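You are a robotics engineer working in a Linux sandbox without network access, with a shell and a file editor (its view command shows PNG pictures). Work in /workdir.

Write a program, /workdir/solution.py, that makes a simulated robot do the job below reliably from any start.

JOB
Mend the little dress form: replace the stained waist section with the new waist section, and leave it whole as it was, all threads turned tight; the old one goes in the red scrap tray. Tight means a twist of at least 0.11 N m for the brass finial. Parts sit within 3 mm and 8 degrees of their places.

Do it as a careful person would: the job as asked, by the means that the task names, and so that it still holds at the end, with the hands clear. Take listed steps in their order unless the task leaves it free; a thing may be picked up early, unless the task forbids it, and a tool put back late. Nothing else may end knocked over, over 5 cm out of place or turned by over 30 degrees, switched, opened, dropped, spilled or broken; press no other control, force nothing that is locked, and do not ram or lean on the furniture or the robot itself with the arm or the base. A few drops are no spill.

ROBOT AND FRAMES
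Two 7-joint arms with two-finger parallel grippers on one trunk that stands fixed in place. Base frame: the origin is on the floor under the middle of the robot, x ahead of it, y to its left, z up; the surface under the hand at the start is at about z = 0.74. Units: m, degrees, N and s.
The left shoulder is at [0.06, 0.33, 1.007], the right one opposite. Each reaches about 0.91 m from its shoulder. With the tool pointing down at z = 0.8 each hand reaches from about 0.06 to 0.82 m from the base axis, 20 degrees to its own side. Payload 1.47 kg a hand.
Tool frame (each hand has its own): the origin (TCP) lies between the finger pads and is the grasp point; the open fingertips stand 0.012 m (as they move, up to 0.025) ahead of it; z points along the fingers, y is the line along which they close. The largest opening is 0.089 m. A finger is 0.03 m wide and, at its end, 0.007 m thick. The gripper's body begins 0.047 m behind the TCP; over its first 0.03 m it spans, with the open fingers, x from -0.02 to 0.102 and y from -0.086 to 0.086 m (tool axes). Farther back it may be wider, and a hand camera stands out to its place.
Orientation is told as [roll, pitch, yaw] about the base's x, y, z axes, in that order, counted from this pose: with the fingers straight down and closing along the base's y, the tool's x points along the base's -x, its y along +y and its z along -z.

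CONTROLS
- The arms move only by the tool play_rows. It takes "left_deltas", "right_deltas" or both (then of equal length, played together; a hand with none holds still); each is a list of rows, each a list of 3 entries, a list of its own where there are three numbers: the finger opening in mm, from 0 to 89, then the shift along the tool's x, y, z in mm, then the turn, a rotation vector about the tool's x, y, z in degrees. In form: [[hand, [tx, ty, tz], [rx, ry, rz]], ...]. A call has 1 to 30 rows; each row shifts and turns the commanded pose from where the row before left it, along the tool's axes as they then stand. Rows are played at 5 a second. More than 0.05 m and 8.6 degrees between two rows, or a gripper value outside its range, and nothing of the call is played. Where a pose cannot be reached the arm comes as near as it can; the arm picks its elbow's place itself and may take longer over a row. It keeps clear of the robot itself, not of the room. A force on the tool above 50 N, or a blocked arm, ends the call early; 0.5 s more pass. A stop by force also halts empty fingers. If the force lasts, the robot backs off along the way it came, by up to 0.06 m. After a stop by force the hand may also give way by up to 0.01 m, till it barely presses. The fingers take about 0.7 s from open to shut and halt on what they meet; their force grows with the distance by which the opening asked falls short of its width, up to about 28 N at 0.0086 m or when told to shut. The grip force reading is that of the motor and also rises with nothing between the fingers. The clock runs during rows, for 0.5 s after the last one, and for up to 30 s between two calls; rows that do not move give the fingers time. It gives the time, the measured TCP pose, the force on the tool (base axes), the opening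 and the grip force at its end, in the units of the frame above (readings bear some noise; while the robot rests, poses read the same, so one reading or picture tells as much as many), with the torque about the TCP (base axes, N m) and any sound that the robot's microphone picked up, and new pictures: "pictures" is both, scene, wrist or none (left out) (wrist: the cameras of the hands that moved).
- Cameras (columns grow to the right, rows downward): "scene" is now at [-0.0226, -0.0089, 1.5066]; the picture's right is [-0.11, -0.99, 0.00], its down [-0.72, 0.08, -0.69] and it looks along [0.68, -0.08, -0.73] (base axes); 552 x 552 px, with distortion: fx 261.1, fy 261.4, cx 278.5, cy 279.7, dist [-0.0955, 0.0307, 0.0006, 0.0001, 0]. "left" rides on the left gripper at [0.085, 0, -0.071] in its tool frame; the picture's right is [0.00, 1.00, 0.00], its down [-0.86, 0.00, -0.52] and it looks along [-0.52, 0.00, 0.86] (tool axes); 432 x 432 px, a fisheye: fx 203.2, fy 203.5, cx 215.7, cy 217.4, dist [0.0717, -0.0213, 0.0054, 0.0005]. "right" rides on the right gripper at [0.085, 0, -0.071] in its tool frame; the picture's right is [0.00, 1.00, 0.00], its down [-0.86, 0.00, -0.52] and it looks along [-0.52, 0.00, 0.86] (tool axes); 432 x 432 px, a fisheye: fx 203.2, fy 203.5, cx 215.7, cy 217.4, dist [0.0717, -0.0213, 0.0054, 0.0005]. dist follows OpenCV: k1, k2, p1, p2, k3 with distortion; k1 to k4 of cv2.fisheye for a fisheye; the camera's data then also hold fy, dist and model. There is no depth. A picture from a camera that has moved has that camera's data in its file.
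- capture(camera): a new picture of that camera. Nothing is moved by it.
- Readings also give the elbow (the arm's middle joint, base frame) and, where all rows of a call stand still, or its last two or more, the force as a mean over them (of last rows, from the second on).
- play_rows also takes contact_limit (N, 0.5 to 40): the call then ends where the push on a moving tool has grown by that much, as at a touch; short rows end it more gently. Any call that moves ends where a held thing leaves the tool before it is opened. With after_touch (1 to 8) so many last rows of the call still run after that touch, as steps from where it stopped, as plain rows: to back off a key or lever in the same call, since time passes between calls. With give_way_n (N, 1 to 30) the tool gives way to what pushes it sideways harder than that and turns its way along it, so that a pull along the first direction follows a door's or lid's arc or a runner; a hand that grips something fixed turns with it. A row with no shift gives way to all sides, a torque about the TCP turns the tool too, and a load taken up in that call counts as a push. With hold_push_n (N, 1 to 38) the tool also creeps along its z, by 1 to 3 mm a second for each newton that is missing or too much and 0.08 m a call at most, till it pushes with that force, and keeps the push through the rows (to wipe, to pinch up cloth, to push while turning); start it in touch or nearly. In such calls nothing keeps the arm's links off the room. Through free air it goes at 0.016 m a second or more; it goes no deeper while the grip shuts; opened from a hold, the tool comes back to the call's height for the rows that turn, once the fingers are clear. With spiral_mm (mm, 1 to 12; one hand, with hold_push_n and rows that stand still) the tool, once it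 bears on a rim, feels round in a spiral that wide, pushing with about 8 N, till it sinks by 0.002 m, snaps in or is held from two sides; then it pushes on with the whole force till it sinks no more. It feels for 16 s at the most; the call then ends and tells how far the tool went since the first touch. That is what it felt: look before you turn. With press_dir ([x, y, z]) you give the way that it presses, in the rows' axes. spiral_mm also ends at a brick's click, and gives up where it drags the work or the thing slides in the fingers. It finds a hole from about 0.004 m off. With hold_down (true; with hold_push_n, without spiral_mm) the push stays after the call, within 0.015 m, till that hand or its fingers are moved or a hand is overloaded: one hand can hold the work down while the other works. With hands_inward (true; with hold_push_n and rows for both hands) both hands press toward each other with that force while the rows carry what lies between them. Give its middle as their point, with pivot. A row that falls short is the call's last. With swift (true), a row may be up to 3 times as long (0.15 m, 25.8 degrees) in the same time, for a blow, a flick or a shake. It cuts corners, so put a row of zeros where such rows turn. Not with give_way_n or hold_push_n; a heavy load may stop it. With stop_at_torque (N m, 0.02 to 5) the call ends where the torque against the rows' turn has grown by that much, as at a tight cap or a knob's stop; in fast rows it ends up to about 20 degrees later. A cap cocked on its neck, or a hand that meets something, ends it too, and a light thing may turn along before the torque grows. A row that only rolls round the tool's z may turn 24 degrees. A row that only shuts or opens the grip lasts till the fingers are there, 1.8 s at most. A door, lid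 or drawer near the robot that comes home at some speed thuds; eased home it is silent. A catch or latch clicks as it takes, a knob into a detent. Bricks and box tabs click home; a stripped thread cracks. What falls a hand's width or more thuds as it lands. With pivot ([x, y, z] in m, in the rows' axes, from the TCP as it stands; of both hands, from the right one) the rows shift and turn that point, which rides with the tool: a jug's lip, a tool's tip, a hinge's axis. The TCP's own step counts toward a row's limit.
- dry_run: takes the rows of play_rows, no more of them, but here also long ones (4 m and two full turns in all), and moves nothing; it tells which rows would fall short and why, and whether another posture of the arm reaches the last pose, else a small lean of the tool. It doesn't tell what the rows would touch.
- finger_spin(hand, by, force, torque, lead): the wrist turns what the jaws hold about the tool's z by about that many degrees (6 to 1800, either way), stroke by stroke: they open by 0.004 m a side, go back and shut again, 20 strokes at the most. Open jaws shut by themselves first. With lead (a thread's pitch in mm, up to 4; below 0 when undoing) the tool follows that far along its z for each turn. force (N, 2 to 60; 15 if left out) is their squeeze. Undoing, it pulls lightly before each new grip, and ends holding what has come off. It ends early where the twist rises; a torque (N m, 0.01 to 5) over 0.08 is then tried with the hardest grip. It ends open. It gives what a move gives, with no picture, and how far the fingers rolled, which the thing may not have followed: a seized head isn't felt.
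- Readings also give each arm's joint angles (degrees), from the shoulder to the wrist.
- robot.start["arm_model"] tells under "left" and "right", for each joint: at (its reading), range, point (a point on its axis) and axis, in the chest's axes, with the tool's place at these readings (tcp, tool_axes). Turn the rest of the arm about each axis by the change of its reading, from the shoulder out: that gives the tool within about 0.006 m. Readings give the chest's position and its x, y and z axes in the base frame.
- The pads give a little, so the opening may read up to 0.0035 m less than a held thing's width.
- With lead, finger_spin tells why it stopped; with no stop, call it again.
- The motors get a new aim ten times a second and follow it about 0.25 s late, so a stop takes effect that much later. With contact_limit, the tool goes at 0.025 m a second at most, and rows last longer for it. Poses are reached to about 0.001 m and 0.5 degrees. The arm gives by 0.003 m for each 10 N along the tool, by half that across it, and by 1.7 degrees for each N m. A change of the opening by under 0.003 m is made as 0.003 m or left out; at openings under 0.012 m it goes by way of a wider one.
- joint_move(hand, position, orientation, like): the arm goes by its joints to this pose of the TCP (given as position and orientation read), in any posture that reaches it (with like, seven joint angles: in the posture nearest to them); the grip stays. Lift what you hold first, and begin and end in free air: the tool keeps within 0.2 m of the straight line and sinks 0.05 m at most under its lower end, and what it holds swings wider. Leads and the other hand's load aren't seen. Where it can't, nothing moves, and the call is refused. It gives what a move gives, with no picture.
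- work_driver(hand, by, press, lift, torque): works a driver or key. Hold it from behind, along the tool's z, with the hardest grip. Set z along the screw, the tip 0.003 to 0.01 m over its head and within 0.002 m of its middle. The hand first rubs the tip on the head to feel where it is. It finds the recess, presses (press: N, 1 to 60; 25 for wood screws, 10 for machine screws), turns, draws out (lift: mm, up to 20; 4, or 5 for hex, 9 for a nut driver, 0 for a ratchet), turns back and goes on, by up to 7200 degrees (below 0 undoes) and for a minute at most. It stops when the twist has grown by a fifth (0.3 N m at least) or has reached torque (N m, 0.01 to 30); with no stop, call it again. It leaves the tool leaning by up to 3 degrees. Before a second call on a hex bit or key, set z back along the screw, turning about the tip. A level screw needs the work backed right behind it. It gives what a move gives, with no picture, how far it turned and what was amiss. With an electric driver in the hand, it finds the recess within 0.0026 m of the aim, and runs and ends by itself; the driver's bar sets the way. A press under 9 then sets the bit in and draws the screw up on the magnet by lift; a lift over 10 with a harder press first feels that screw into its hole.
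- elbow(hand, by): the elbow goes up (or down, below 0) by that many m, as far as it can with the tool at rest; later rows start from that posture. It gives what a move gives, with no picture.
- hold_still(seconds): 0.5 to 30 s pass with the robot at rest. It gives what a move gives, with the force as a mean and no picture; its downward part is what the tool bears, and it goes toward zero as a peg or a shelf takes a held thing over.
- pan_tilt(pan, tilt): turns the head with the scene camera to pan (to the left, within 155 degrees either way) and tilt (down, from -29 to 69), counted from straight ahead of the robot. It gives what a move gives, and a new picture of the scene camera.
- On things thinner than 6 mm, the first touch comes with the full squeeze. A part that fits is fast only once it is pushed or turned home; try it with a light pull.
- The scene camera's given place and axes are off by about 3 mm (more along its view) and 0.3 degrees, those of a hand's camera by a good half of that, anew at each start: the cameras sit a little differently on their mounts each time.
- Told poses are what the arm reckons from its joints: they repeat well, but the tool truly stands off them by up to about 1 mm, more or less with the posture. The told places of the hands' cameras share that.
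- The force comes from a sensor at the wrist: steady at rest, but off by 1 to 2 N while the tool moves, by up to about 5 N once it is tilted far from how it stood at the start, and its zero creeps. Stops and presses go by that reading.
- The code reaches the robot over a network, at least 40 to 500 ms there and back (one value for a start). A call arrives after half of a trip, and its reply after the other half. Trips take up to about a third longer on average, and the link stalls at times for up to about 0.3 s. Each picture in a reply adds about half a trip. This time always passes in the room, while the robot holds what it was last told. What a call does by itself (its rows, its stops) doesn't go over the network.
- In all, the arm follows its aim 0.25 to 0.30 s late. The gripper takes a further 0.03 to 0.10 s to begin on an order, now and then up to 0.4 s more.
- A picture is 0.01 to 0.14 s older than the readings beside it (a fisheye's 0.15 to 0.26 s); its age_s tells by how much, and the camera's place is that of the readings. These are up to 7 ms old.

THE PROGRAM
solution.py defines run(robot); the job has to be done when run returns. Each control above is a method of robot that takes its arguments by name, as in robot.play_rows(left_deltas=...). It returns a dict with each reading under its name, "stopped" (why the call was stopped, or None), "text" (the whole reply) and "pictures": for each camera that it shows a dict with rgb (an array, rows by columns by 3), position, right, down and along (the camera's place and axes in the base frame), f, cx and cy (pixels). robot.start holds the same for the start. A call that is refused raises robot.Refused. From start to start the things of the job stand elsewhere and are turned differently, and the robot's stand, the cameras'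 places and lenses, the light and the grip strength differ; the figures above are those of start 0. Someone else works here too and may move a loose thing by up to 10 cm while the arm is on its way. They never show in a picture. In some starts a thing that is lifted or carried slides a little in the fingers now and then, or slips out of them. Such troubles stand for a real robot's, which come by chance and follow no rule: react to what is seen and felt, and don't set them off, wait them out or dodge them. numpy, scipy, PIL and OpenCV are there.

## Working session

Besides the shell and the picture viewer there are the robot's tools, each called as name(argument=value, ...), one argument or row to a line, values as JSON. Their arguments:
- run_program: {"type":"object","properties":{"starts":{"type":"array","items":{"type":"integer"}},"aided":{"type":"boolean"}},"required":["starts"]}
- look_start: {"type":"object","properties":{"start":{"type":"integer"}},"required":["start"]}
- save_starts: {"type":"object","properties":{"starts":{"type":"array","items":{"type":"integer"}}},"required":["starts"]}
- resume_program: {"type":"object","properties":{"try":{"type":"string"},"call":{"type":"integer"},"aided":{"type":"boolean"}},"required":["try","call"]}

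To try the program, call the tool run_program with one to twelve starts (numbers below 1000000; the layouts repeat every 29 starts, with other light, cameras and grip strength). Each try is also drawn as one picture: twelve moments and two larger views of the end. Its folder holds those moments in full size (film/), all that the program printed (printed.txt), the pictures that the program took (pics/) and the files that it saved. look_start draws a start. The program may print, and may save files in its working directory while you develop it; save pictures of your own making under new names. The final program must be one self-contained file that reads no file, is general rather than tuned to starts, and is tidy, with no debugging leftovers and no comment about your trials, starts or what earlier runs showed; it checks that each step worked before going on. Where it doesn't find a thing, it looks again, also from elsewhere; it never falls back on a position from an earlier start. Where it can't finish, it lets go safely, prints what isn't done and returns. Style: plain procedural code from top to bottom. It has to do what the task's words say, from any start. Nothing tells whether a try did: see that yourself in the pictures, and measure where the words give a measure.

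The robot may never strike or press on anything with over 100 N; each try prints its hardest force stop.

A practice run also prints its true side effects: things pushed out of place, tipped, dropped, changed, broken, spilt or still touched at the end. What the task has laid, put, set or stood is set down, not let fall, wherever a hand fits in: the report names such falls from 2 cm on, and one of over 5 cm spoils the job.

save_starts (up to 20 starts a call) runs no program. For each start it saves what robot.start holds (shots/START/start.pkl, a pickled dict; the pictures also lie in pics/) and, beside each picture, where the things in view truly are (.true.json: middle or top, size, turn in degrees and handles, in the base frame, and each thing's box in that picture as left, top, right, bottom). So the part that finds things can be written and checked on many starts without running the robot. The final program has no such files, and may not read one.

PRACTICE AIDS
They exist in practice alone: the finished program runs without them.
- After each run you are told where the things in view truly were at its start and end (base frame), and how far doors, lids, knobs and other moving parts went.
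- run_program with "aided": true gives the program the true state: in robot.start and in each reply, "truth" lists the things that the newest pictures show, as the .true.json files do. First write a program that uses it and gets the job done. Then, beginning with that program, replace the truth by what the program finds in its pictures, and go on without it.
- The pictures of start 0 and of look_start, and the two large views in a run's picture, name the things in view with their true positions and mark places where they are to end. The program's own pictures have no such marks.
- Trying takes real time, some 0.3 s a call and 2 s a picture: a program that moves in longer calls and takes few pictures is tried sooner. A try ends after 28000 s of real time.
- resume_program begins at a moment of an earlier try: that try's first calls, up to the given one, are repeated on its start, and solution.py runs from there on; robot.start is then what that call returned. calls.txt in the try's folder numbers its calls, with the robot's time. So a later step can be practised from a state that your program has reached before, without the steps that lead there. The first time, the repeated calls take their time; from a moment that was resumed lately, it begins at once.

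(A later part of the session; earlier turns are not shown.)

View /tmp/a.png

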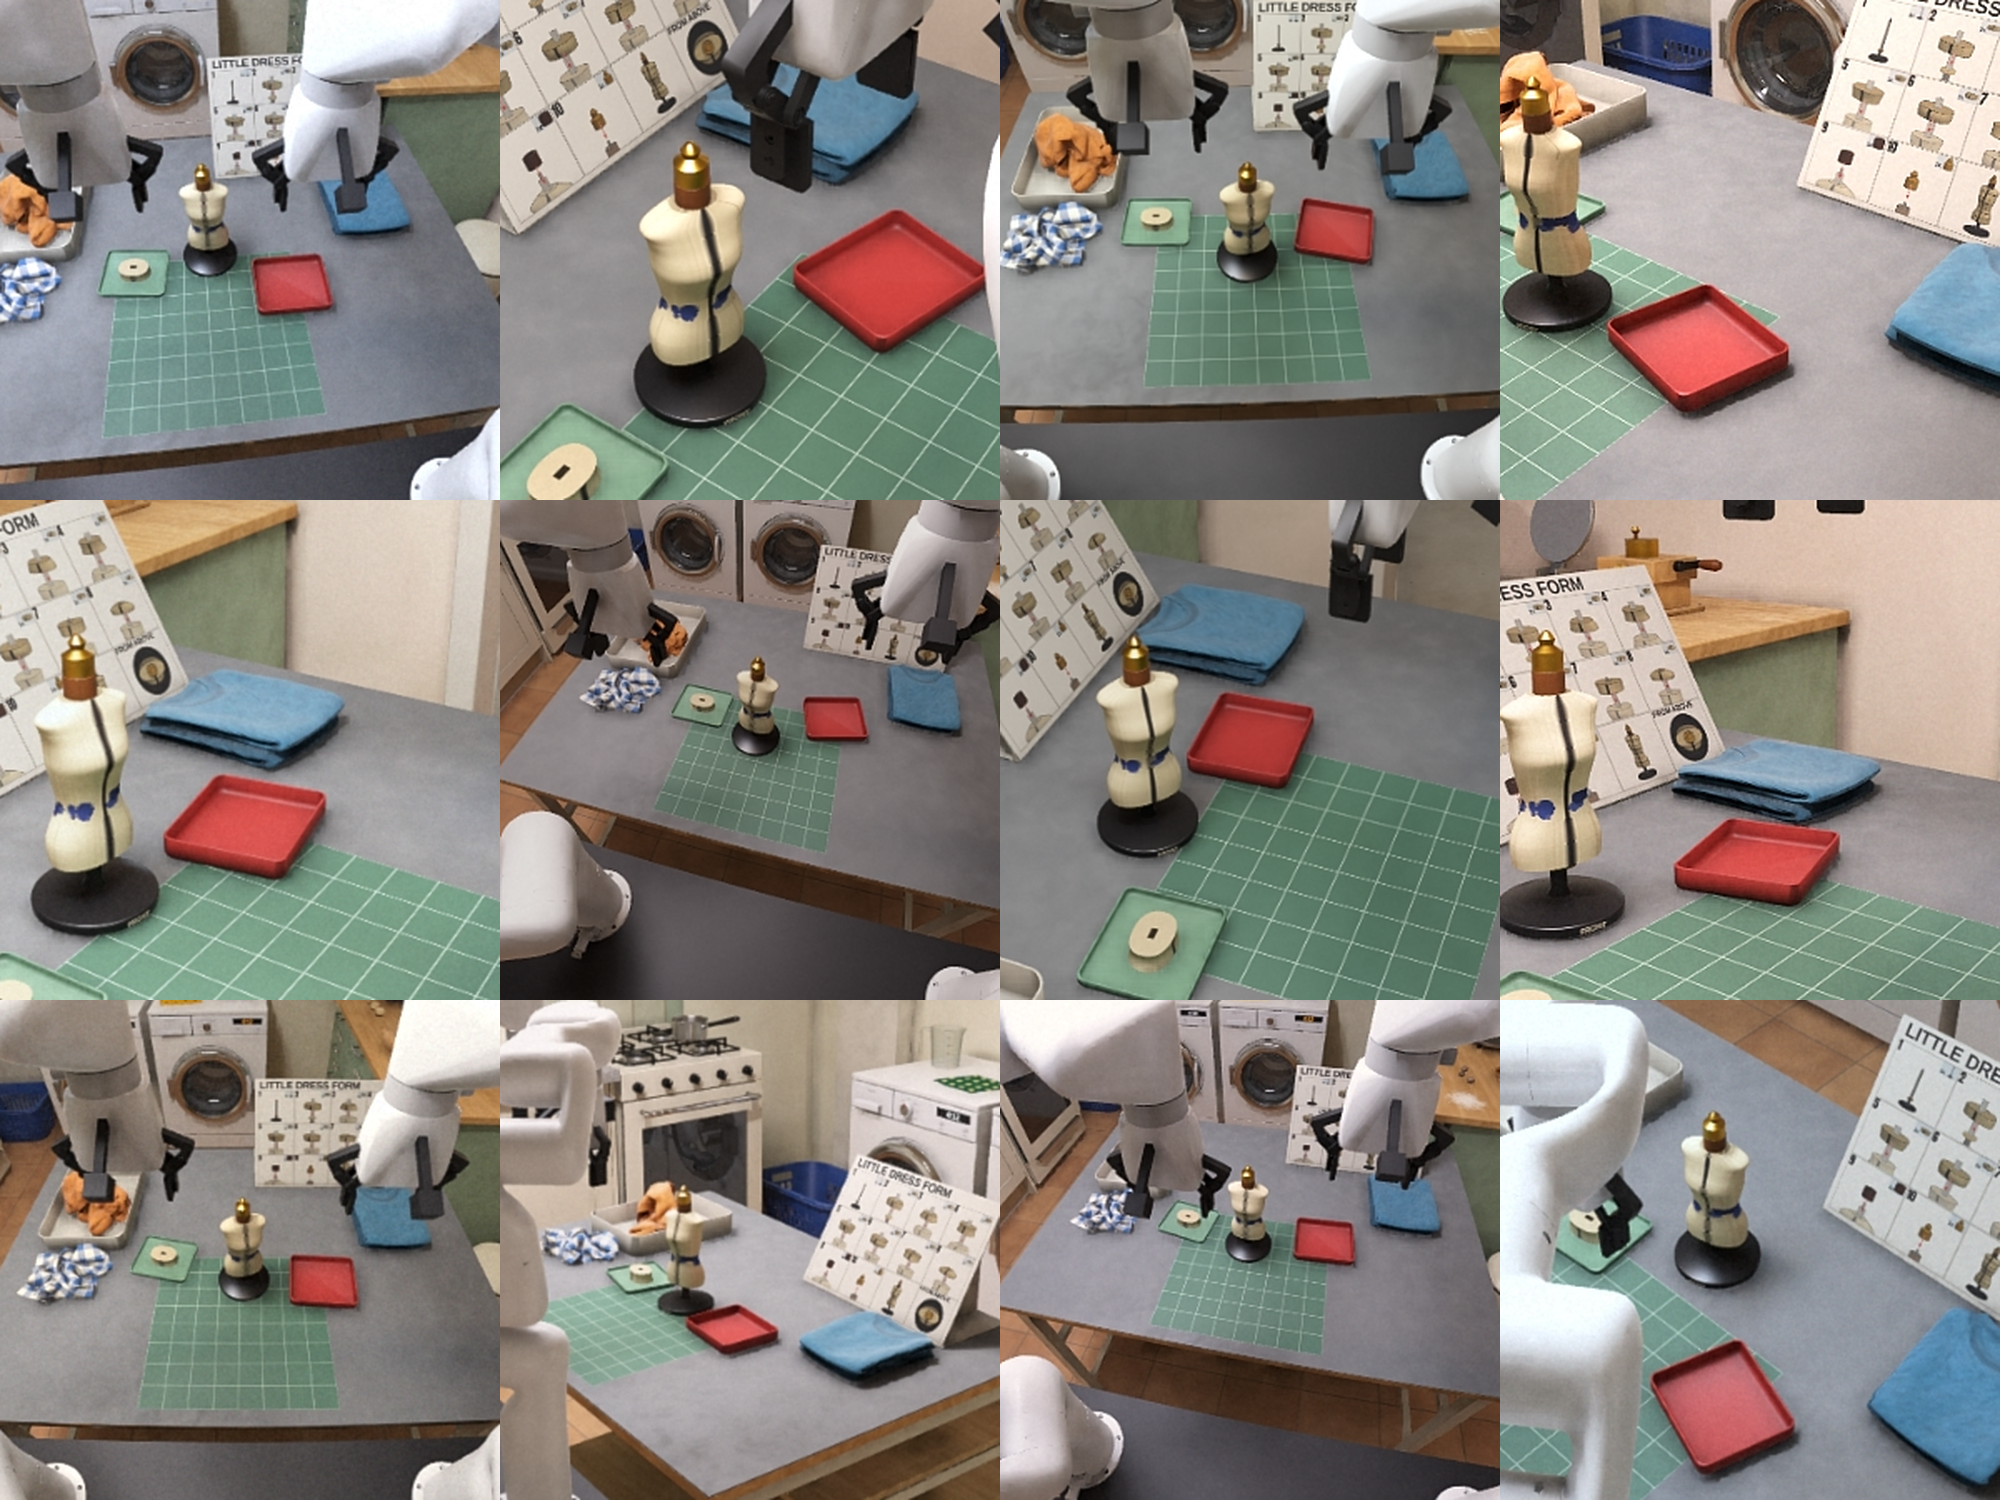

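```bash
cd /workdir; python3 -c "
import pickle,numpy as np
np.set_printoptions(precision=3,suppress=True)
for s in range(29):
    d=pickle.load(open(f'shots/{s}/start.pkl','rb'))
    print(s,d['left_position'],d['right_position'],d.get('head pan, tilt'),d['chest position'], d['left_orientation'])
    for c,p in d['pictures'].items(): 
        if c!='left': print('    ',c,p['rgb'].shape,p['position'],p['along'],p['f'],p.get('model'),p.get('dist'))
"
python3 -c "
from PIL import Image
ims=[Image.open(f'/workdir/shots/{s}/pics/000_scene.png') for s in (1,3,4,7)]
W=Image.new('RGB',(2000,1500))
for i,m in enumerate(ims): W.paste(m.resize((1000,int(1000*m.size[1]/m.size[0])),Image.LANCZOS),(i%2*1000,i//2*750))
W.save('/tmp/a.png')
"
```

```text
0 [0.37, 0.1296, 1.1372] [0.365, -0.1426, 1.1221] [-6.4, 46.7] [0.0001, -0.0, 1.0071] [0.0, -0.1, 0.1]
     scene (552, 552, 3) [-0.023 -0.009  1.507] [ 0.681 -0.076 -0.728] 261.1 radial [-0.096  0.031  0.001  0.     0.   ]
     right (432, 432, 3) [ 0.28  -0.142  1.192] [ 0.516 -0.001 -0.857] 203.2 fisheye [ 0.072 -0.021  0.005  0.001]
1 [0.3567, 0.1609, 1.1822] [0.3611, -0.1516, 1.1512] None [-0.0002, -0.0, 1.007] [0.1, 0.1, 0.0]
     scene (552, 552, 3) [0.127 0.561 1.493] [ 0.45  -0.633 -0.63 ] 670.7 radial [-0.096  0.031  0.001  0.     0.   ]
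     right (432, 432, 3) [ 0.276 -0.152  1.222] [ 0.519  0.001 -0.855] 203.2 fisheye [ 0.072 -0.021  0.005  0.001]
2 [0.3809, 0.0902, 1.1375] [0.3619, -0.1502, 1.1248] [-1.9, 51.6] [-0.0, 0.0003, 1.0071] [0.0, 0.0, 0.0]
     scene (552, 552, 3) [-0.027 -0.002  1.5  ] [ 0.621 -0.02  -0.784] 275.3 radial [-0.096  0.031  0.001  0.     0.   ]
     right (432, 432, 3) [ 0.277 -0.151  1.195] [ 0.516  0.001 -0.857] 203.2 fisheye [ 0.072 -0.021  0.005  0.001]
3 [0.3474, 0.1804, 1.2085] [0.3789, -0.099, 1.2171] None [-0.0, -0.0, 1.0071] [0.1, 0.2, 0.0]
     scene (552, 552, 3) [-0.055 -0.616  1.322] [ 0.694  0.542 -0.474] 569.4 radial [-0.096  0.031  0.001  0.     0.   ]
     right (432, 432, 3) [ 0.294 -0.098  1.288] [ 0.517 -0.    -0.856] 203.2 fisheye [ 0.072 -0.021  0.005  0.001]
4 [0.3076, 0.2426, 1.1993] [0.3761, -0.1072, 1.154] None [-0.0, -0.0001, 1.0069] [0.1, 0.0, 0.0]
     scene (552, 552, 3) [0.082 0.723 1.28 ] [ 0.483 -0.774 -0.409] 602.1 radial [-0.096  0.031  0.001  0.     0.   ]
     right (432, 432, 3) [ 0.291 -0.108  1.224] [ 0.517  0.    -0.856] 203.2 fisheye [ 0.072 -0.021  0.005  0.001]
5 [0.3504, 0.3021, 1.1259] [0.3824, -0.0849, 1.1974] [14.7, 50.8] [0.0001, -0.0, 1.0068] [0.1, 0.0, 0.0]
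     scene (552, 552, 3) [-0.028  0.019  1.501] [ 0.612  0.161 -0.774] 225.4 radial [-0.096  0.031  0.001  0.     0.   ]
     right (432, 432, 3) [ 0.297 -0.085  1.268] [ 0.517  0.    -0.856] 203.2 fisheye [ 0.072 -0.021  0.005  0.001]
6 [0.3569, 0.2936, 1.1959] [0.32, -0.0227, 1.1697] None [0.0002, 0.0001, 1.0068] [0.0, -0.1, 0.0]
     scene (552, 552, 3) [0.164 1.046 1.632] [ 0.293 -0.748 -0.596] 670.7 radial [-0.096  0.031  0.001  0.     0.   ]
     right (432, 432, 3) [ 0.236 -0.022  1.24 ] [ 0.518  0.001 -0.855] 203.2 fisheye [ 0.072 -0.021  0.005  0.001]
7 [0.3523, 0.17, 1.1228] [0.3755, -0.1117, 1.1639] None [0.0001, -0.0001, 1.007] [0.1, 0.1, -0.2]
     scene (552, 552, 3) [0.019 0.668 1.137] [ 0.574 -0.781 -0.245] 597.9 radial [-0.096  0.031  0.001  0.     0.   ]
     right (432, 432, 3) [ 0.291 -0.111  1.234] [ 0.516 -0.    -0.856] 203.2 fisheye [ 0.072 -0.021  0.005  0.001]
8 [0.3618, 0.1503, 1.1668] [0.3482, -0.1784, 1.1549] [-0.1, 45.9] [0.0, -0.0, 1.007] [0.0, 0.0, 0.0]
     scene (552, 552, 3) [-0.021 -0.     1.508] [ 0.697 -0.002 -0.718] 237.0 radial [-0.096  0.031  0.001  0.     0.   ]
     right (432, 432, 3) [ 0.263 -0.178  1.226] [ 0.519  0.001 -0.855] 203.2 fisheye [ 0.072 -0.021  0.005  0.001]
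9 [0.3746, 0.272, 1.161] [0.3188, -0.0319, 1.1478] None [0.0, 0.0001, 1.007] [0.0, 0.0, 0.0]
     scene (552, 552, 3) [-0.521 -1.616  1.703] [ 0.563  0.754 -0.337] 670.7 radial [-0.096  0.031  0.001  0.     0.   ]
     right (432, 432, 3) [ 0.233 -0.032  1.218] [ 0.515  0.001 -0.857] 203.2 fisheye [ 0.072 -0.021  0.005  0.001]
10 [0.3387, 0.1967, 1.1258] [0.3855, -0.0687, 1.1835] [10.8, 46.7] [0.0, -0.0001, 1.007] [0.0, -0.1, 0.1]
     scene (552, 552, 3) [-0.024  0.015  1.507] [ 0.673  0.129 -0.728] 226.7 radial [-0.096  0.031  0.001  0.     0.   ]
     right (432, 432, 3) [ 0.301 -0.069  1.254] [ 0.516  0.    -0.857] 203.2 fisheye [ 0.072 -0.021  0.005  0.001]
11 [0.3789, 0.0963, 1.1786] [0.3641, -0.1432, 1.1373] None [0.0, -0.0001, 1.0071] [0.1, 0.0, 0.0]
     scene (552, 552, 3) [-0.063 -0.757  1.89 ] [ 0.511  0.473 -0.718] 670.7 radial [-0.096  0.031  0.001  0.     0.   ]
     right (432, 432, 3) [ 0.278 -0.144  1.208] [ 0.517 -0.001 -0.856] 203.2 fisheye [ 0.072 -0.021  0.005  0.001]
12 [0.3952, 0.2932, 1.2276] [0.3818, -0.0862, 1.2283] None [-0.0001, -0.0002, 1.007] [0.0, 0.0, 0.1]
     scene (552, 552, 3) [ 0.128 -0.8    1.805] [ 0.416  0.63  -0.656] 670.7 radial [-0.096  0.031  0.001  0.     0.   ]
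     right (432, 432, 3) [ 0.297 -0.086  1.299] [ 0.518  0.002 -0.855] 203.2 fisheye [ 0.072 -0.021  0.005  0.001]
13 [0.3017, 0.2501, 1.1865] [0.3843, -0.0743, 1.1919] [8.3, 50.4] [0.0002, -0.0, 1.0072] [0.0, -0.1, 0.1]
     scene (552, 552, 3) [-0.026  0.011  1.502] [ 0.63   0.092 -0.771] 228.1 radial [-0.096  0.031  0.001  0.     0.   ]
     right (432, 432, 3) [ 0.299 -0.074  1.262] [ 0.516 -0.    -0.856] 203.2 fisheye [ 0.072 -0.021  0.005  0.001]
14 [0.3398, 0.195, 1.2028] [0.374, -0.1156, 1.19] None [-0.0002, -0.0, 1.007] [0.1, 0.0, -0.1]
     scene (552, 552, 3) [ 0.05  -0.65   1.261] [ 0.614  0.714 -0.336] 482.1 radial [-0.096  0.031  0.001  0.     0.   ]
     right (432, 432, 3) [ 0.289 -0.115  1.261] [ 0.516 -0.001 -0.857] 203.2 fisheye [ 0.072 -0.021  0.005  0.001]
15 [0.3139, 0.2343, 1.2274] [0.3874, -0.0612, 1.1363] None [-0.0, -0.0003, 1.007] [0.0, 0.0, 0.1]
     scene (552, 552, 3) [0.312 0.831 1.437] [ 0.24  -0.782 -0.575] 622.3 radial [-0.096  0.031  0.001  0.     0.   ]
     right (432, 432, 3) [ 0.302 -0.062  1.207] [ 0.516 -0.001 -0.857] 203.2 fisheye [ 0.072 -0.021  0.005  0.001]
16 [0.3292, 0.2115, 1.1705] [0.3676, -0.1357, 1.1623] [-1.7, 48.6] [-0.0, -0.0, 1.0071] [-0.1, 0.0, 0.1]
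     scene (552, 552, 3) [-0.024 -0.002  1.504] [ 0.661 -0.019 -0.75 ] 227.8 radial [-0.096  0.031  0.001  0.     0.   ]
     right (432, 432, 3) [ 0.282 -0.136  1.233] [ 0.516  0.001 -0.857] 203.2 fisheye [ 0.072 -0.021  0.005  0.001]
17 [0.3289, 0.2119, 1.2015] [0.3819, -0.086, 1.2075] [16.9, 47.8] [-0.0001, -0.0003, 1.007] [0.1, 0.1, -0.1]
     scene (552, 552, 3) [-0.026  0.023  1.505] [ 0.643  0.196 -0.74 ] 310.1 radial [-0.096  0.031  0.001  0.     0.   ]
     right (432, 432, 3) [ 0.297 -0.086  1.278] [ 0.517  0.    -0.856] 203.2 fisheye [ 0.072 -0.021  0.005  0.001]
18 [0.4107, 0.3276, 1.2218] [0.3192, -0.0212, 1.1375] None [0.0, -0.0002, 1.0069] [0.0, 0.1, 0.1]
     scene (552, 552, 3) [0.15  0.855 1.133] [ 0.451 -0.871 -0.194] 548.5 radial [-0.096  0.031  0.001  0.     0.   ]
     right (432, 432, 3) [ 0.234 -0.022  1.208] [ 0.517  0.001 -0.856] 203.2 fisheye [ 0.072 -0.021  0.005  0.001]
19 [0.3933, 0.2444, 1.1608] [0.3778, -0.1017, 1.2146] None [0.0, -0.0001, 1.0071] [0.0, 0.0, 0.1]
     scene (552, 552, 3) [0.172 0.611 1.53 ] [ 0.498 -0.544 -0.675] 670.7 radial [-0.096  0.031  0.001  0.     0.   ]
     right (432, 432, 3) [ 0.292 -0.102  1.285] [ 0.518  0.    -0.855] 203.2 fisheye [ 0.072 -0.021  0.005  0.001]
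20 [0.3508, 0.1737, 1.2166] [0.3855, -0.0695, 1.1648] None [0.0001, 0.0001, 1.0071] [0.2, 0.1, 0.1]
     scene (552, 552, 3) [ 0.125 -0.492  1.532] [ 0.605  0.508 -0.613] 530.2 radial [-0.096  0.031  0.001  0.     0.   ]
     right (432, 432, 3) [ 0.3   -0.069  1.236] [ 0.517 -0.002 -0.856] 203.2 fisheye [ 0.072 -0.021  0.005  0.001]
21 [0.3577, 0.1596, 1.2268] [0.3751, -0.109, 1.1857] [5.7, 50.8] [-0.0001, 0.0, 1.007] [0.0, 0.0, 0.0]
     scene (552, 552, 3) [-0.026  0.008  1.501] [ 0.628  0.063 -0.775] 254.2 radial [-0.096  0.031  0.001  0.     0.   ]
     right (432, 432, 3) [ 0.29  -0.109  1.256] [ 0.515 -0.001 -0.857] 203.2 fisheye [ 0.072 -0.021  0.005  0.001]
22 [0.3497, 0.1768, 1.2003] [0.3557, -0.1638, 1.1783] [7.3, 48.1] [0.0, 0.0001, 1.0069] [0.0, -0.1, 0.0]
     scene (552, 552, 3) [-0.024  0.01   1.505] [ 0.662  0.086 -0.744] 247.5 radial [-0.096  0.031  0.001  0.     0.   ]
     right (432, 432, 3) [ 0.271 -0.163  1.249] [ 0.517 -0.002 -0.856] 203.2 fisheye [ 0.072 -0.021  0.005  0.001]
23 [0.3756, 0.11, 1.2202] [0.3363, -0.2008, 1.2031] None [0.0001, -0.0001, 1.007] [0.1, 0.2, 0.1]
     scene (552, 552, 3) [ 0.052 -0.756  1.459] [ 0.589  0.565 -0.577] 601.5 radial [-0.096  0.031  0.001  0.     0.   ]
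     right (432, 432, 3) [ 0.252 -0.202  1.274] [ 0.517  0.001 -0.856] 203.2 fisheye [ 0.072 -0.021  0.005  0.001]
24 [0.3334, 0.2036, 1.159] [0.3789, -0.0982, 1.1545] None [0.0001, 0.0002, 1.0069] [0.0, 0.1, -0.1]
     scene (552, 552, 3) [-0.261  0.894  1.251] [ 0.716 -0.645 -0.267] 670.7 radial [-0.096  0.031  0.001  0.     0.   ]
     right (432, 432, 3) [ 0.294 -0.098  1.225] [ 0.515 -0.001 -0.857] 203.2 fisheye [ 0.072 -0.021  0.005  0.001]
25 [0.366, 0.1392, 1.1436] [0.3476, -0.1803, 1.1616] [-8.2, 47.3] [-0.0001, 0.0001, 1.007] [0.0, 0.0, 0.0]
     scene (552, 552, 3) [-0.023 -0.011  1.506] [ 0.671 -0.097 -0.735] 274.7 radial [-0.096  0.031  0.001  0.     0.   ]
     right (432, 432, 3) [ 0.262 -0.181  1.232] [ 0.516  0.001 -0.857] 203.2 fisheye [ 0.072 -0.021  0.005  0.001]
26 [0.3456, 0.1837, 1.1656] [0.3729, -0.1197, 1.1585] [-4.1, 48.2] [0.0001, -0.0, 1.0069] [0.0, 0.1, 0.0]
     scene (552, 552, 3) [-0.024 -0.006  1.504] [ 0.665 -0.047 -0.746] 281.8 radial [-0.096  0.031  0.001  0.     0.   ]
     right (432, 432, 3) [ 0.288 -0.12   1.229] [ 0.518 -0.    -0.856] 203.2 fisheye [ 0.072 -0.021  0.005  0.001]
27 [0.3541, 0.1682, 1.1614] [0.3861, -0.0656, 1.1938] [12.6, 43.8] [-0.0001, -0.0, 1.0069] [0.0, 0.1, 0.1]
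     scene (552, 552, 3) [-0.022  0.018  1.511] [ 0.704  0.157 -0.693] 262.8 radial [-0.096  0.031  0.001  0.     0.   ]
     right (432, 432, 3) [ 0.301 -0.066  1.264] [ 0.517 -0.001 -0.856] 203.2 fisheye [ 0.072 -0.021  0.005  0.001]
28 [0.3723, 0.1232, 1.1479] [0.3707, -0.1256, 1.2203] None [0.0001, 0.0001, 1.0069] [0.0, 0.1, 0.1]
     scene (552, 552, 3) [0.008 0.625 1.157] [ 0.621 -0.751 -0.227] 616.9 radial [-0.096  0.031  0.001  0.     0.   ]
     right (432, 432, 3) [ 0.286 -0.126  1.291] [ 0.517  0.001 -0.856] 203.2 fisheye [ 0.072 -0.021  0.005  0.001]
```

View /tmp/a.png

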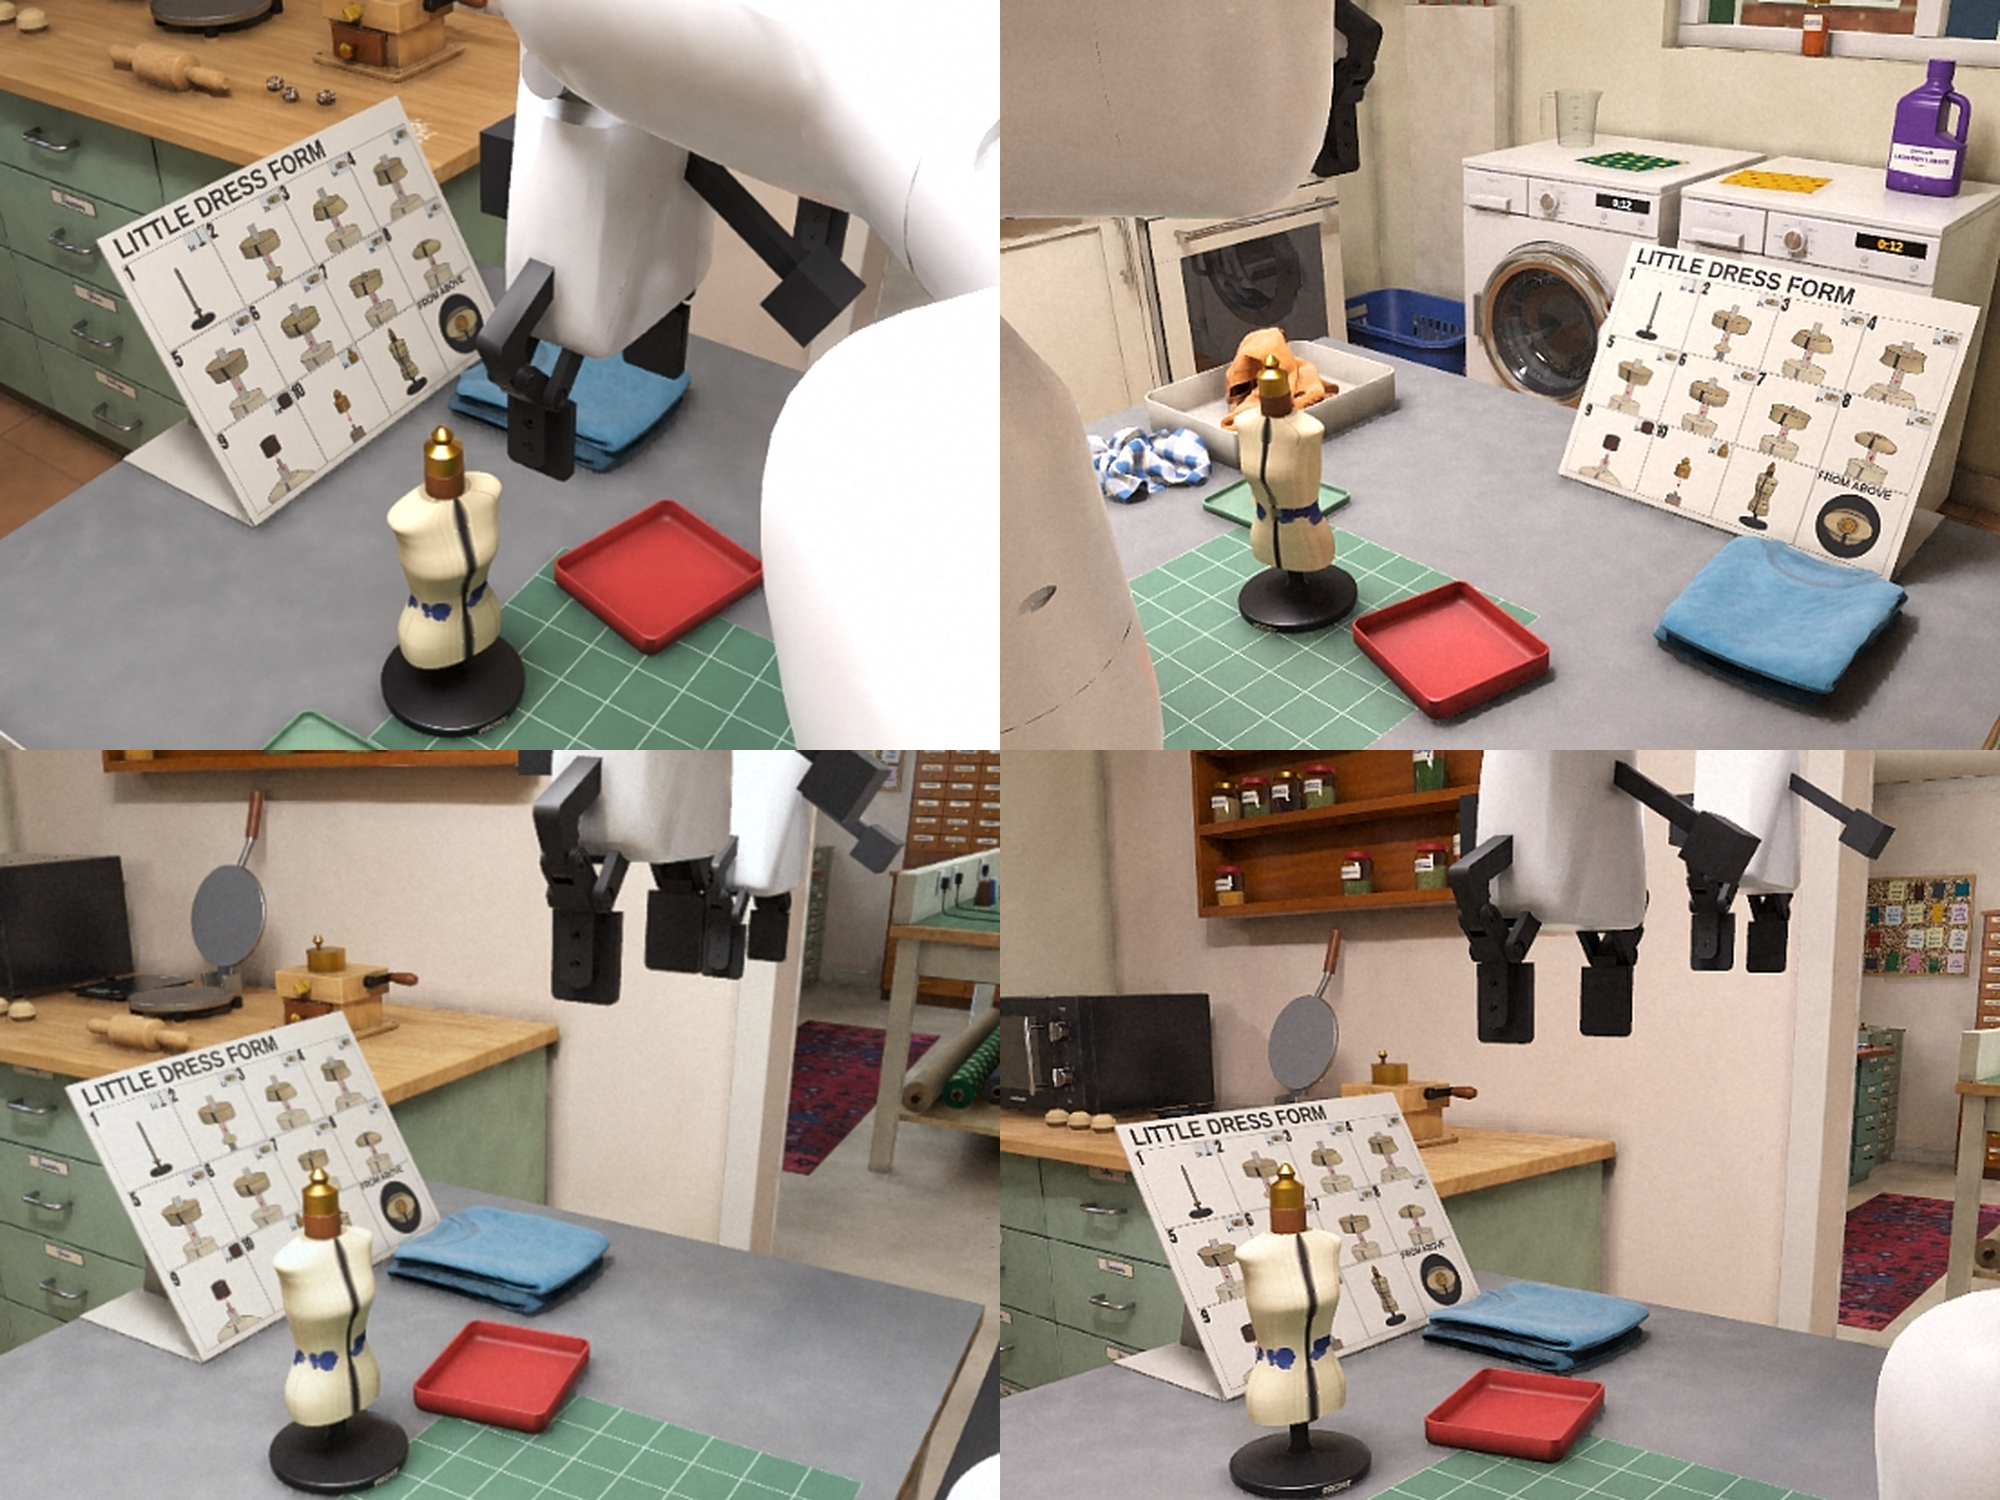

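```bash
mkdir -p /workdir/dev; cd /workdir; cat > dev/base.py <<'EOF'
import numpy as np, cv2, pickle
from scipy.spatial.transform import Rotation as Rot
np.set_printoptions(precision=4,suppress=True,linewidth=160)
R0=np.diag([-1.,1.,-1.])
S={}
def rmat(o): return Rot.from_euler('xyz',o,degrees=True).as_matrix()@R0
def note(r):
    S['r']=r
    if r.get('truth'): S['truth']=r['truth']
    return r
def pose(h):
    r=S['r']; return np.array(r[h+'_position']),rmat(r[h+'_orientation'])
def rows_to(p0,Ra,p1,Rb,gap,step=0.04,turn=8.0):
    rv=Rot.from_matrix(Ra.T@Rb).as_rotvec()
    n=int(max(1,np.ceil(np.linalg.norm(p1-p0)/step),np.ceil(np.degrees(np.linalg.norm(rv))/turn)))
    rows=[];R=Ra
    for i in range(n):
        rows.append([float(gap),(R.T@(p1-p0)/n*1000).tolist(),np.degrees(rv/n).tolist()])
        R=R@Rot.from_rotvec(rv/n).as_matrix()
    return rows
def move(robot,h,p,o,gap,step=0.04,turn=8.0,**kw):
    p0,Ra=pose(h)
    Rb=rmat(o) if np.ndim(o)==1 else o
    rows=rows_to(p0,Ra,np.array(p,float),Rb,gap,step,turn)
    for i in range(0,len(rows),30):
        r=note(robot.play_rows(**{h+'_deltas':rows[i:i+30]},**kw))
        if r['stopped']: print('STOP',r['stopped']); break
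    return r
def show(h,tag=''):
    r=S['r']; print(tag,'t',r['t'],r[h+'_position'],r[h+'_orientation'],'F',r[h+'_ft_force'],'M',r[h+'_moment'],'gap',r[h+'_finger_gap'],r[h+'_gripper_force'],'q',r[h+'_joint angles'],r['stopped'])
def T(name):
    tr=S['truth']
    tr=tr['things'] if isinstance(tr,dict) else tr
    for t in tr:
        if t['name']==name and 'centre' in t: return t
EOF
cat > dev/e1.py <<'EOF'
def run(robot):
    note(robot.start)
    print(robot.start['truth'])
    f=T('dress form foot'); n=T('new waist section')
    fx,fy,_=f['centre']; nx,ny,_=n['centre']
    h='left'
    r=move(robot,h,[nx,ny,1.12],[0,0,0],89); show(h)
    r=move(robot,h,[nx,ny+0.01,0.85],[0,0,0],89); show(h); print(r['text'])
    r=note(robot.capture(camera=h)); print(r['text']); print(r.keys())
    r=move(robot,h,[nx,ny,0.79],[0,0,0],89,pictures='wrist'); show(h)
    r=move(robot,h,[nx,ny,1.12],[0,0,0],89); show(h)
    r=move(robot,h,[0.35,0.3,1.12],[0,0,0],89); show(h)
    h='right'
    r=move(robot,h,[fx,fy,1.12],[0,0,0],89,pictures='wrist'); show(h)
    r=move(robot,h,[fx,fy,1.04],[0,0,0],89,pictures='wrist'); show(h)
    r=move(robot,h,[fx,fy,0.985],[0,0,0],89,pictures='wrist'); show(h)
    r=move(robot,h,[fx,fy,1.1],[0,0,0],89); show(h)
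    r=move(robot,h,[0.68,-0.17,1.0],[0,-35,0],89,pictures='both'); show(h)
    print(r['text'])
    r=move(robot,h,[0.72,-0.17,0.92],[0,-35,0],89,pictures='both'); show(h)
EOF
cat dev/base.py dev/e1.py > solution.py
```

```text
(no output)
```

run_program(
  starts=[0],
  aided=true,
)

```text
start 0: the program crashed; ended at 5 s after 3 calls; force stops 0; side effects: none; picture: runs/004_start0/film.png
truly, at the start (base frame, m): dress form foot middle [0.585, 0.008, 0.86], turned -95.0 degrees; seat section middle [0.588, 0.008, 0.806], turned -95.0 degrees; hip section middle [0.588, 0.008, 0.828], turned -95.0 degrees; new waist section middle [0.553, 0.171, 0.755], turned -96.0 degrees; rib section middle [0.583, 0.008, 0.872], turned -95.0 degrees; bust section middle [0.581, 0.008, 0.894], turned -95.0 degrees; chest section middle [0.582, 0.008, 0.916], turned -95.0 degrees; shoulder section middle [0.586, 0.008, 0.938], turned -95.0 degrees; neck block middle [0.586, 0.008, 0.959], turned -95.0 degrees; brass finial middle [0.585, 0.008, 0.986], turned -95.0 degrees; stained waist section middle [0.586, 0.008, 0.85], turned -95.0 degrees; red scrap tray top [0.483, -0.154, 0.744], turned -91.0 degrees; red scrap tray middle [0.483, -0.154, 0.752], turned -91.0 degrees; green spares tray middle [0.553, 0.171, 0.746], turned -96.0 degrees
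truly, at the end (base frame, m): dress form foot middle [0.585, 0.008, 0.86], turned -95.0 degrees; seat section middle [0.588, 0.008, 0.806], turned -95.0 degrees; hip section middle [0.588, 0.008, 0.828], turned -95.0 degrees; new waist section middle [0.553, 0.171, 0.755], turned -96.0 degrees; rib section middle [0.583, 0.008, 0.872], turned -95.0 degrees; bust section middle [0.581, 0.008, 0.894], turned -95.0 degrees; chest section middle [0.582, 0.008, 0.916], turned -95.0 degrees; shoulder section middle [0.586, 0.008, 0.938], turned -95.0 degrees; neck block middle [0.586, 0.008, 0.959], turned -95.0 degrees; brass finial middle [0.585, 0.008, 0.986], turned -95.0 degrees; stained waist section middle [0.586, 0.008, 0.85], turned -95.0 degrees; red scrap tray top [0.483, -0.154, 0.744], turned -91.0 degrees; green spares tray middle [0.553, 0.171, 0.746], turned -96.0 degrees; pressing cloth middle [0.519, 0.441, 0.756], its own corners [[0.473, 0.546, 0.741], [0.46, 0.4, 0.74], [0.577, 0.387, 0.741], [0.589, 0.536, 0.741]], 30% lying open; mending basket middle [0.745, 0.415, 0.767], turned -90.0 degrees; patched orange t-shirt middle [0.756, 0.421, 0.778], its own corners (two of the hem, then the upper outer ends) [[0.786, 0.398, 0.745], [0.728, 0.409, 0.745], [0.661, 0.389, 0.745], [0.806, 0.464, 0.745]], the middle of its top edge [0.721, 0.425, 0.804], 17% lying open
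oot_top_z': [0.949, 0.969]}, {'name': 'brass finial', 'centre': [0.585, 0.008, 0.986], 'size': [0.028, 0.028, 0.034], 'yaw': -95.0, 'tilt': 0, 'foot_top_z': [0.969, 1.003]}, {'name': 'stained waist section', 'centre': [0.586, 0.008, 0.85], 'size': [0.068, 0.048, 0.022], 'yaw': -95.0, 'tilt': 0, 'foot_top_z': [0.839, 0.861]}, {'name': 'red scrap tray', 'top': [0.483, -0.154, 0.744], 'size': [0.14, 0.12], 'yaw': -91.0}, {'name': 'red scrap tray', 'centre': [0.483, -0.154, 0.752], 'size': [0.15, 0.13, 0.025], 'yaw': -91.0, 'tilt': 0, 'foot_top_z': [0.74, 0.765]}, {'name': 'green spares tray', 'centre': [0.553, 0.171, 0.746], 'size': [0.14, 0.12, 0.012], 'yaw': -96.0, 'tilt': 0, 'foot_top_z': [0.74, 0.752]}]
 t 2.4 [0.5526, 0.1708, 1.1205] [0.0, -0.1, 0.1] F [0.0, -0.2, 0.2] M [0.03, 0.01, 0.0] gap 0.0889 0.2 q [53.3, 12.0, -41.6, 80.2, 7.9, 90.7, -167.5] None
 t 4.7 [0.552, 0.1812, 0.8497] [0.0, 0.0, 0.1] F [0.2, -0.2, -0.2] M [0.03, 0.03, 0.0] gap 0.0889 0.1 q [51.3, 20.5, -36.8, 115.8, 16.2, 48.7, -174.5] None
t: 4.7
left_position: [0.552, 0.1812, 0.8497]
left_orientation: [0.0, 0.0, 0.1]
left_ft_force: [0.2, -0.2, -0.2]
left_moment: [0.03, 0.03, 0.0]
left_finger_gap: 0.0889
left_gripper_force: 0.1
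left_joint angles: [51.3, 20.5, -36.8, 115.8, 16.2, 48.7, -174.5]
left_elbow: [0.1731, 0.2389, 1.267]
right_position: [0.365, -0.1427, 1.1221]
right_orientation: [0.0, 0.0, 0.0]
right_ft_force: [0.1, -0.1, 0.0]
right_moment: [0.01, 0.02, 0.01]
right_finger_gap: 0.0889
right_gripper_force: 0.1
right_joint angles: [62.0, -24.6, -22.8, 113.1, -9.3, 89.8, -138.9]
right_elbow: [0.0409, -0.4079, 1.2938]
left joints allow a turn about the tool's z of: [0.0, -360.0]
chest position: [0.0001, -0.0, 1.0071]
chest axes: [[1.0, 0.0, 0.0], [0.0, 1.0, 0.0], [0.0, 0.0, 1.0]]
head pan, tilt: [-6.4, 46.7]
taken
dict_keys(['stopped', 'text', 'taken', 'truth', 'pictures'])
Traceback (most recent call last):
  File "solution.py", line 45, in run
    r=move(robot,h,[nx,ny,0.79],[0,0,0],89,pictures='wrist'); show(h)
  File "solution.py", line 22, in move
    p0,Ra=pose(h)
          ~~~~^^^
  File "solution.py", line 12, in pose
    r=S['r']; return np.array(r[h+'_position']),rmat(r[h+'_orientation'])
                              ~^^^^^^^^^^^^^^^
KeyError: 'left_position'
```

```bash
cd /workdir; sed -i "s/    S\['r'\]=r$/    if 'left_position' in r: S['r']=r/" dev/base.py; cat > dev/e1.py <<'EOF'
def run(robot):
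    note(robot.start)
    f=T('dress form foot'); n=T('new waist section')
    fx,fy,_=f['centre']; nx,ny,_=n['centre']
    h='left'
    r=move(robot,h,[nx,ny,1.12],[0,0,0],89); show(h)
    r=move(robot,h,[nx,ny+0.01,0.85],[0,0,0],89); show(h)
    r=note(robot.capture(camera=h)); 
    r=move(robot,h,[nx,ny,0.79],[0,0,0],89,pictures='wrist'); show(h)
    r=move(robot,h,[nx,ny,1.12],[0,0,0],89); show(h)
    r=move(robot,h,[0.35,0.3,1.12],[0,0,0],89); show(h)
    h='right'
    r=move(robot,h,[fx,fy,1.12],[0,0,0],89,pictures='wrist'); show(h)
    r=move(robot,h,[fx,fy,1.04],[0,0,0],89,pictures='wrist'); show(h)
    r=move(robot,h,[fx,fy,0.985],[0,0,0],89,pictures='wrist'); show(h)
    r=move(robot,h,[fx,fy,1.1],[0,0,0],89); show(h)
    r=move(robot,h,[0.68,-0.17,1.0],[0,-35,0],89,pictures='both'); show(h)
    print(r['text'])
    r=move(robot,h,[0.72,-0.17,0.92],[0,-35,0],89,pictures='both'); show(h)
EOF
cat dev/base.py dev/e1.py > solution.py
```

```text
(no output)
```

run_program(
  starts=[0],
  aided=true,
)

```text
start 0: the program ran to its end; ended at 24 s after 12 calls; force stops 0; side effects: none; picture: runs/005_start0/film.png
truly, at the start (base frame, m): dress form foot middle [0.585, 0.008, 0.86], turned -95.0 degrees; seat section middle [0.588, 0.008, 0.806], turned -95.0 degrees; hip section middle [0.588, 0.008, 0.828], turned -95.0 degrees; new waist section middle [0.553, 0.171, 0.755], turned -96.0 degrees; rib section middle [0.583, 0.008, 0.872], turned -95.0 degrees; bust section middle [0.581, 0.008, 0.894], turned -95.0 degrees; chest section middle [0.582, 0.008, 0.916], turned -95.0 degrees; shoulder section middle [0.586, 0.008, 0.938], turned -95.0 degrees; neck block middle [0.586, 0.008, 0.959], turned -95.0 degrees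; brass finial middle [0.585, 0.008, 0.986], turned -95.0 degrees; stained waist section middle [0.586, 0.008, 0.85], turned -95.0 degrees; red scrap tray top [0.483, -0.154, 0.744], turned -91.0 degrees; red scrap tray middle [0.483, -0.154, 0.752], turned -91.0 degrees; green spares tray middle [0.553, 0.171, 0.746], turned -96.0 degrees
truly, at the end (base frame, m): dress form foot middle [0.585, 0.008, 0.86], turned -95.0 degrees; seat section middle [0.588, 0.008, 0.806], turned -95.0 degrees; hip section middle [0.588, 0.008, 0.828], turned -95.0 degrees; new waist section middle [0.553, 0.171, 0.755], turned -96.0 degrees; rib section middle [0.583, 0.008, 0.872], turned -95.0 degrees; bust section middle [0.581, 0.008, 0.894], turned -95.0 degrees; chest section middle [0.582, 0.008, 0.916], turned -95.0 degrees; shoulder section middle [0.586, 0.008, 0.938], turned -95.0 degrees; neck block middle [0.586, 0.008, 0.959], turned -95.0 degrees; brass finial middle [0.585, 0.008, 0.986], turned -95.0 degrees; stained waist section middle [0.586, 0.008, 0.85], turned -95.0 degrees; red scrap tray top [0.483, -0.154, 0.744], turned -91.0 degrees; leaflet middle [0.93, -0.23, 0.873], turned -90.0 degrees; folded blue t-shirt middle [0.705, -0.369, 0.771], turned -89.0 degrees; folded blue t-shirt middle [0.715, -0.365, 0.75], turned -91.0 degrees; red scrap tray middle [0.483, -0.154, 0.752], turned -91.0 degrees
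] F [0.0, -0.2, 0.2] M [0.03, 0.01, 0.0] gap 0.0889 0.2 q [53.3, 12.0, -41.6, 80.2, 7.9, 90.7, -167.5] None
 t 4.7 [0.552, 0.1812, 0.8497] [0.0, 0.0, 0.1] F [0.2, -0.2, -0.2] M [0.03, 0.03, 0.0] gap 0.0889 0.1 q [51.3, 20.5, -36.8, 115.8, 16.2, 48.7, -174.5] None
 t 6.0 [0.5531, 0.1708, 0.7897] [0.0, 0.0, 0.1] F [0.1, 0.0, 0.0] M [-0.01, 0.01, 0.0] gap 0.0889 0.0 q [44.7, 26.9, -28.1, 116.5, 18.9, 40.9, -175.1] None
 t 9.4 [0.5541, 0.1716, 1.1198] [0.0, 0.2, -0.3] F [-0.1, 0.0, -0.2] M [0.0, -0.02, 0.0] gap 0.0889 0.0 q [39.5, 10.7, -25.4, 79.7, 4.6, 90.8, -165.7] None
 t 12.3 [0.3509, 0.2989, 1.1202] [-0.1, -0.1, 0.1] F [0.0, 0.1, 0.2] M [-0.01, 0.0, -0.01] gap 0.0889 0.0 q [41.4, -38.9, -22.1, 122.2, -13.7, 94.2, -157.2] None
 t 14.7 [0.578, 0.0038, 1.1188] [0.0, 0.0, 0.1] F [0.1, 0.1, 0.0] M [-0.01, 0.0, 0.0] gap 0.0889 0.0 q [38.0, 47.9, -24.6, 21.3, 19.5, 112.4, -151.5] None
 t 16.8 [0.5847, 0.0073, 1.0418] [0.0, 0.0, 0.0] F [0.2, -0.1, -0.2] M [0.02, 0.03, 0.0] gap 0.0889 0.0 q [45.7, 34.2, -22.0, 59.4, 12.2, 88.4, -153.2] None
 t 18.8 [0.5854, 0.0083, 0.9839] [0.0, 0.0, 0.0] F [0.1, -0.1, 0.0] M [0.02, 0.01, 0.01] gap 0.0889 0.0 q [46.9, 32.9, -21.0, 70.8, 11.5, 78.3, -153.4] None
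 t 20.2 [0.5856, 0.0078, 1.0992] [0.0, 0.0, 0.0] F [-0.1, -0.3, -0.5] M [0.03, -0.02, 0.0] gap 0.0889 0.0 q [39.3, 42.2, -18.0, 35.1, 12.3, 103.8, -151.2] None
 t 22.2 [0.6796, -0.1685, 1.001] [-0.1, -34.9, 0.1] F [0.2, 0.6, 0.2] M [-0.1, 0.01, 0.0] gap 0.0889 0.0 q [46.0, 13.5, -31.8, 111.0, -6.6, 24.0, -157.6] None
t: 22.2
left_position: [0.351, 0.2991, 1.1201]
left_orientation: [-0.1, -0.1, 0.1]
left_ft_force: [0.3, -0.2, -0.3]
left_moment: [0.04, 0.04, -0.01]
left_finger_gap: 0.0889
left_gripper_force: 0.0
left_joint angles: [41.4, -38.9, -22.2, 122.3, -13.7, 94.2, -157.2]
left_elbow: [-0.0369, 0.441, 1.2659]
right_position: [0.6796, -0.1685, 1.001]
right_orientation: [-0.1, -34.9, 0.1]
right_ft_force: [0.2, 0.6, 0.2]
right_moment: [-0.1, 0.01, 0.0]
right_finger_gap: 0.0889
right_gripper_force: 0.0
right_joint angles: [46.0, 13.5, -31.8, 111.0, -6.6, 24.0, -157.6]
right_elbow: [0.157, -0.2688, 1.281]
right joints allow a turn about the tool's z of: [360.0, -20.0]
chest position: [0.0001, 0.0001, 1.0071]
chest axes: [[1.0, -0.0001, 0.0], [0.0001, 1.0, -0.0001], [0.0, 0.0001, 1.0]]
head pan, tilt: [-6.4, 46.7]
 t 23.9 [0.7196, -0.1713, 0.9196] [-0.2, -34.9, 0.0] F [0.4, -0.1, 0.2] M [-0.01, 0.05, 0.04] gap 0.0889 0.2 q [35.7, 26.7, -23.1, 106.7, -0.7, 15.0, -161.4] None
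```

```bash
cd /workdir; ls -R runs/005_start0; cat runs/005_start0/calls.txt; cat > dev/mont.py <<'EOF'
import sys
from PIL import Image, ImageDraw
# usage: mont.py out cols size [crop l,t,r,b] files...
a=sys.argv[1:]
out=a.pop(0); cols=int(a.pop(0)); size=int(a.pop(0))
crop=None
if ',' in a[0]: crop=tuple(int(v) for v in a.pop(0).split(','))
ims=[]
for f in a:
    m=Image.open(f).convert('RGB')
    if crop: m=m.crop(crop)
    m=m.resize((size,int(size*m.size[1]/m.size[0])),Image.BICUBIC)
    ImageDraw.Draw(m).text((4,4),'/'.join(f.split('/')[-3:]),fill=(255,255,0))
    ims.append(m)
h=max(m.size[1] for m in ims)
W=Image.new('RGB',(cols*size,h*((len(ims)+cols-1)//cols)))
for i,m in enumerate(ims): W.paste(m,(i%cols*size,i//cols*h))
W.save(out)
EOF
python3 dev/mont.py /tmp/a.png 3 660 $(ls runs/005_start0/pics/*_left.png runs/005_start0/pics/*_right.png | sort)
```

```text
runs/005_start0:
calls.txt
film
film.png
pics
printed.txt
solution.py

runs/005_start0/film:
00_0s.png
01_6s.png
02_6s.png
03_12s.png
04_12s.png
05_19s.png
06_19s.png
07_22s.png
08_22s.png
09_24s.png
10_24s.png
11_24s.png

runs/005_start0/pics:
000_left.json
000_left.png
000_right.json
000_right.png
000_scene.json
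000_scene.png
003_left.json
003_left.png
004_left.json
004_left.png
009_right.json
009_right.png
010_right.json
010_right.png
011_right.json
011_right.png
014_right.json
014_right.png
014_scene.json
014_scene.png
015_right.json
015_right.png
015_scene.json
015_scene.png
1 2.4 s play_rows
2 4.7 s play_rows
3 4.8 s capture
4 6.0 s play_rows
5 9.4 s play_rows
6 12.3 s play_rows
7 14.7 s play_rows
8 16.8 s play_rows
9 18.8 s play_rows
10 20.2 s play_rows
11 22.2 s play_rows
12 23.9 s play_rows
```

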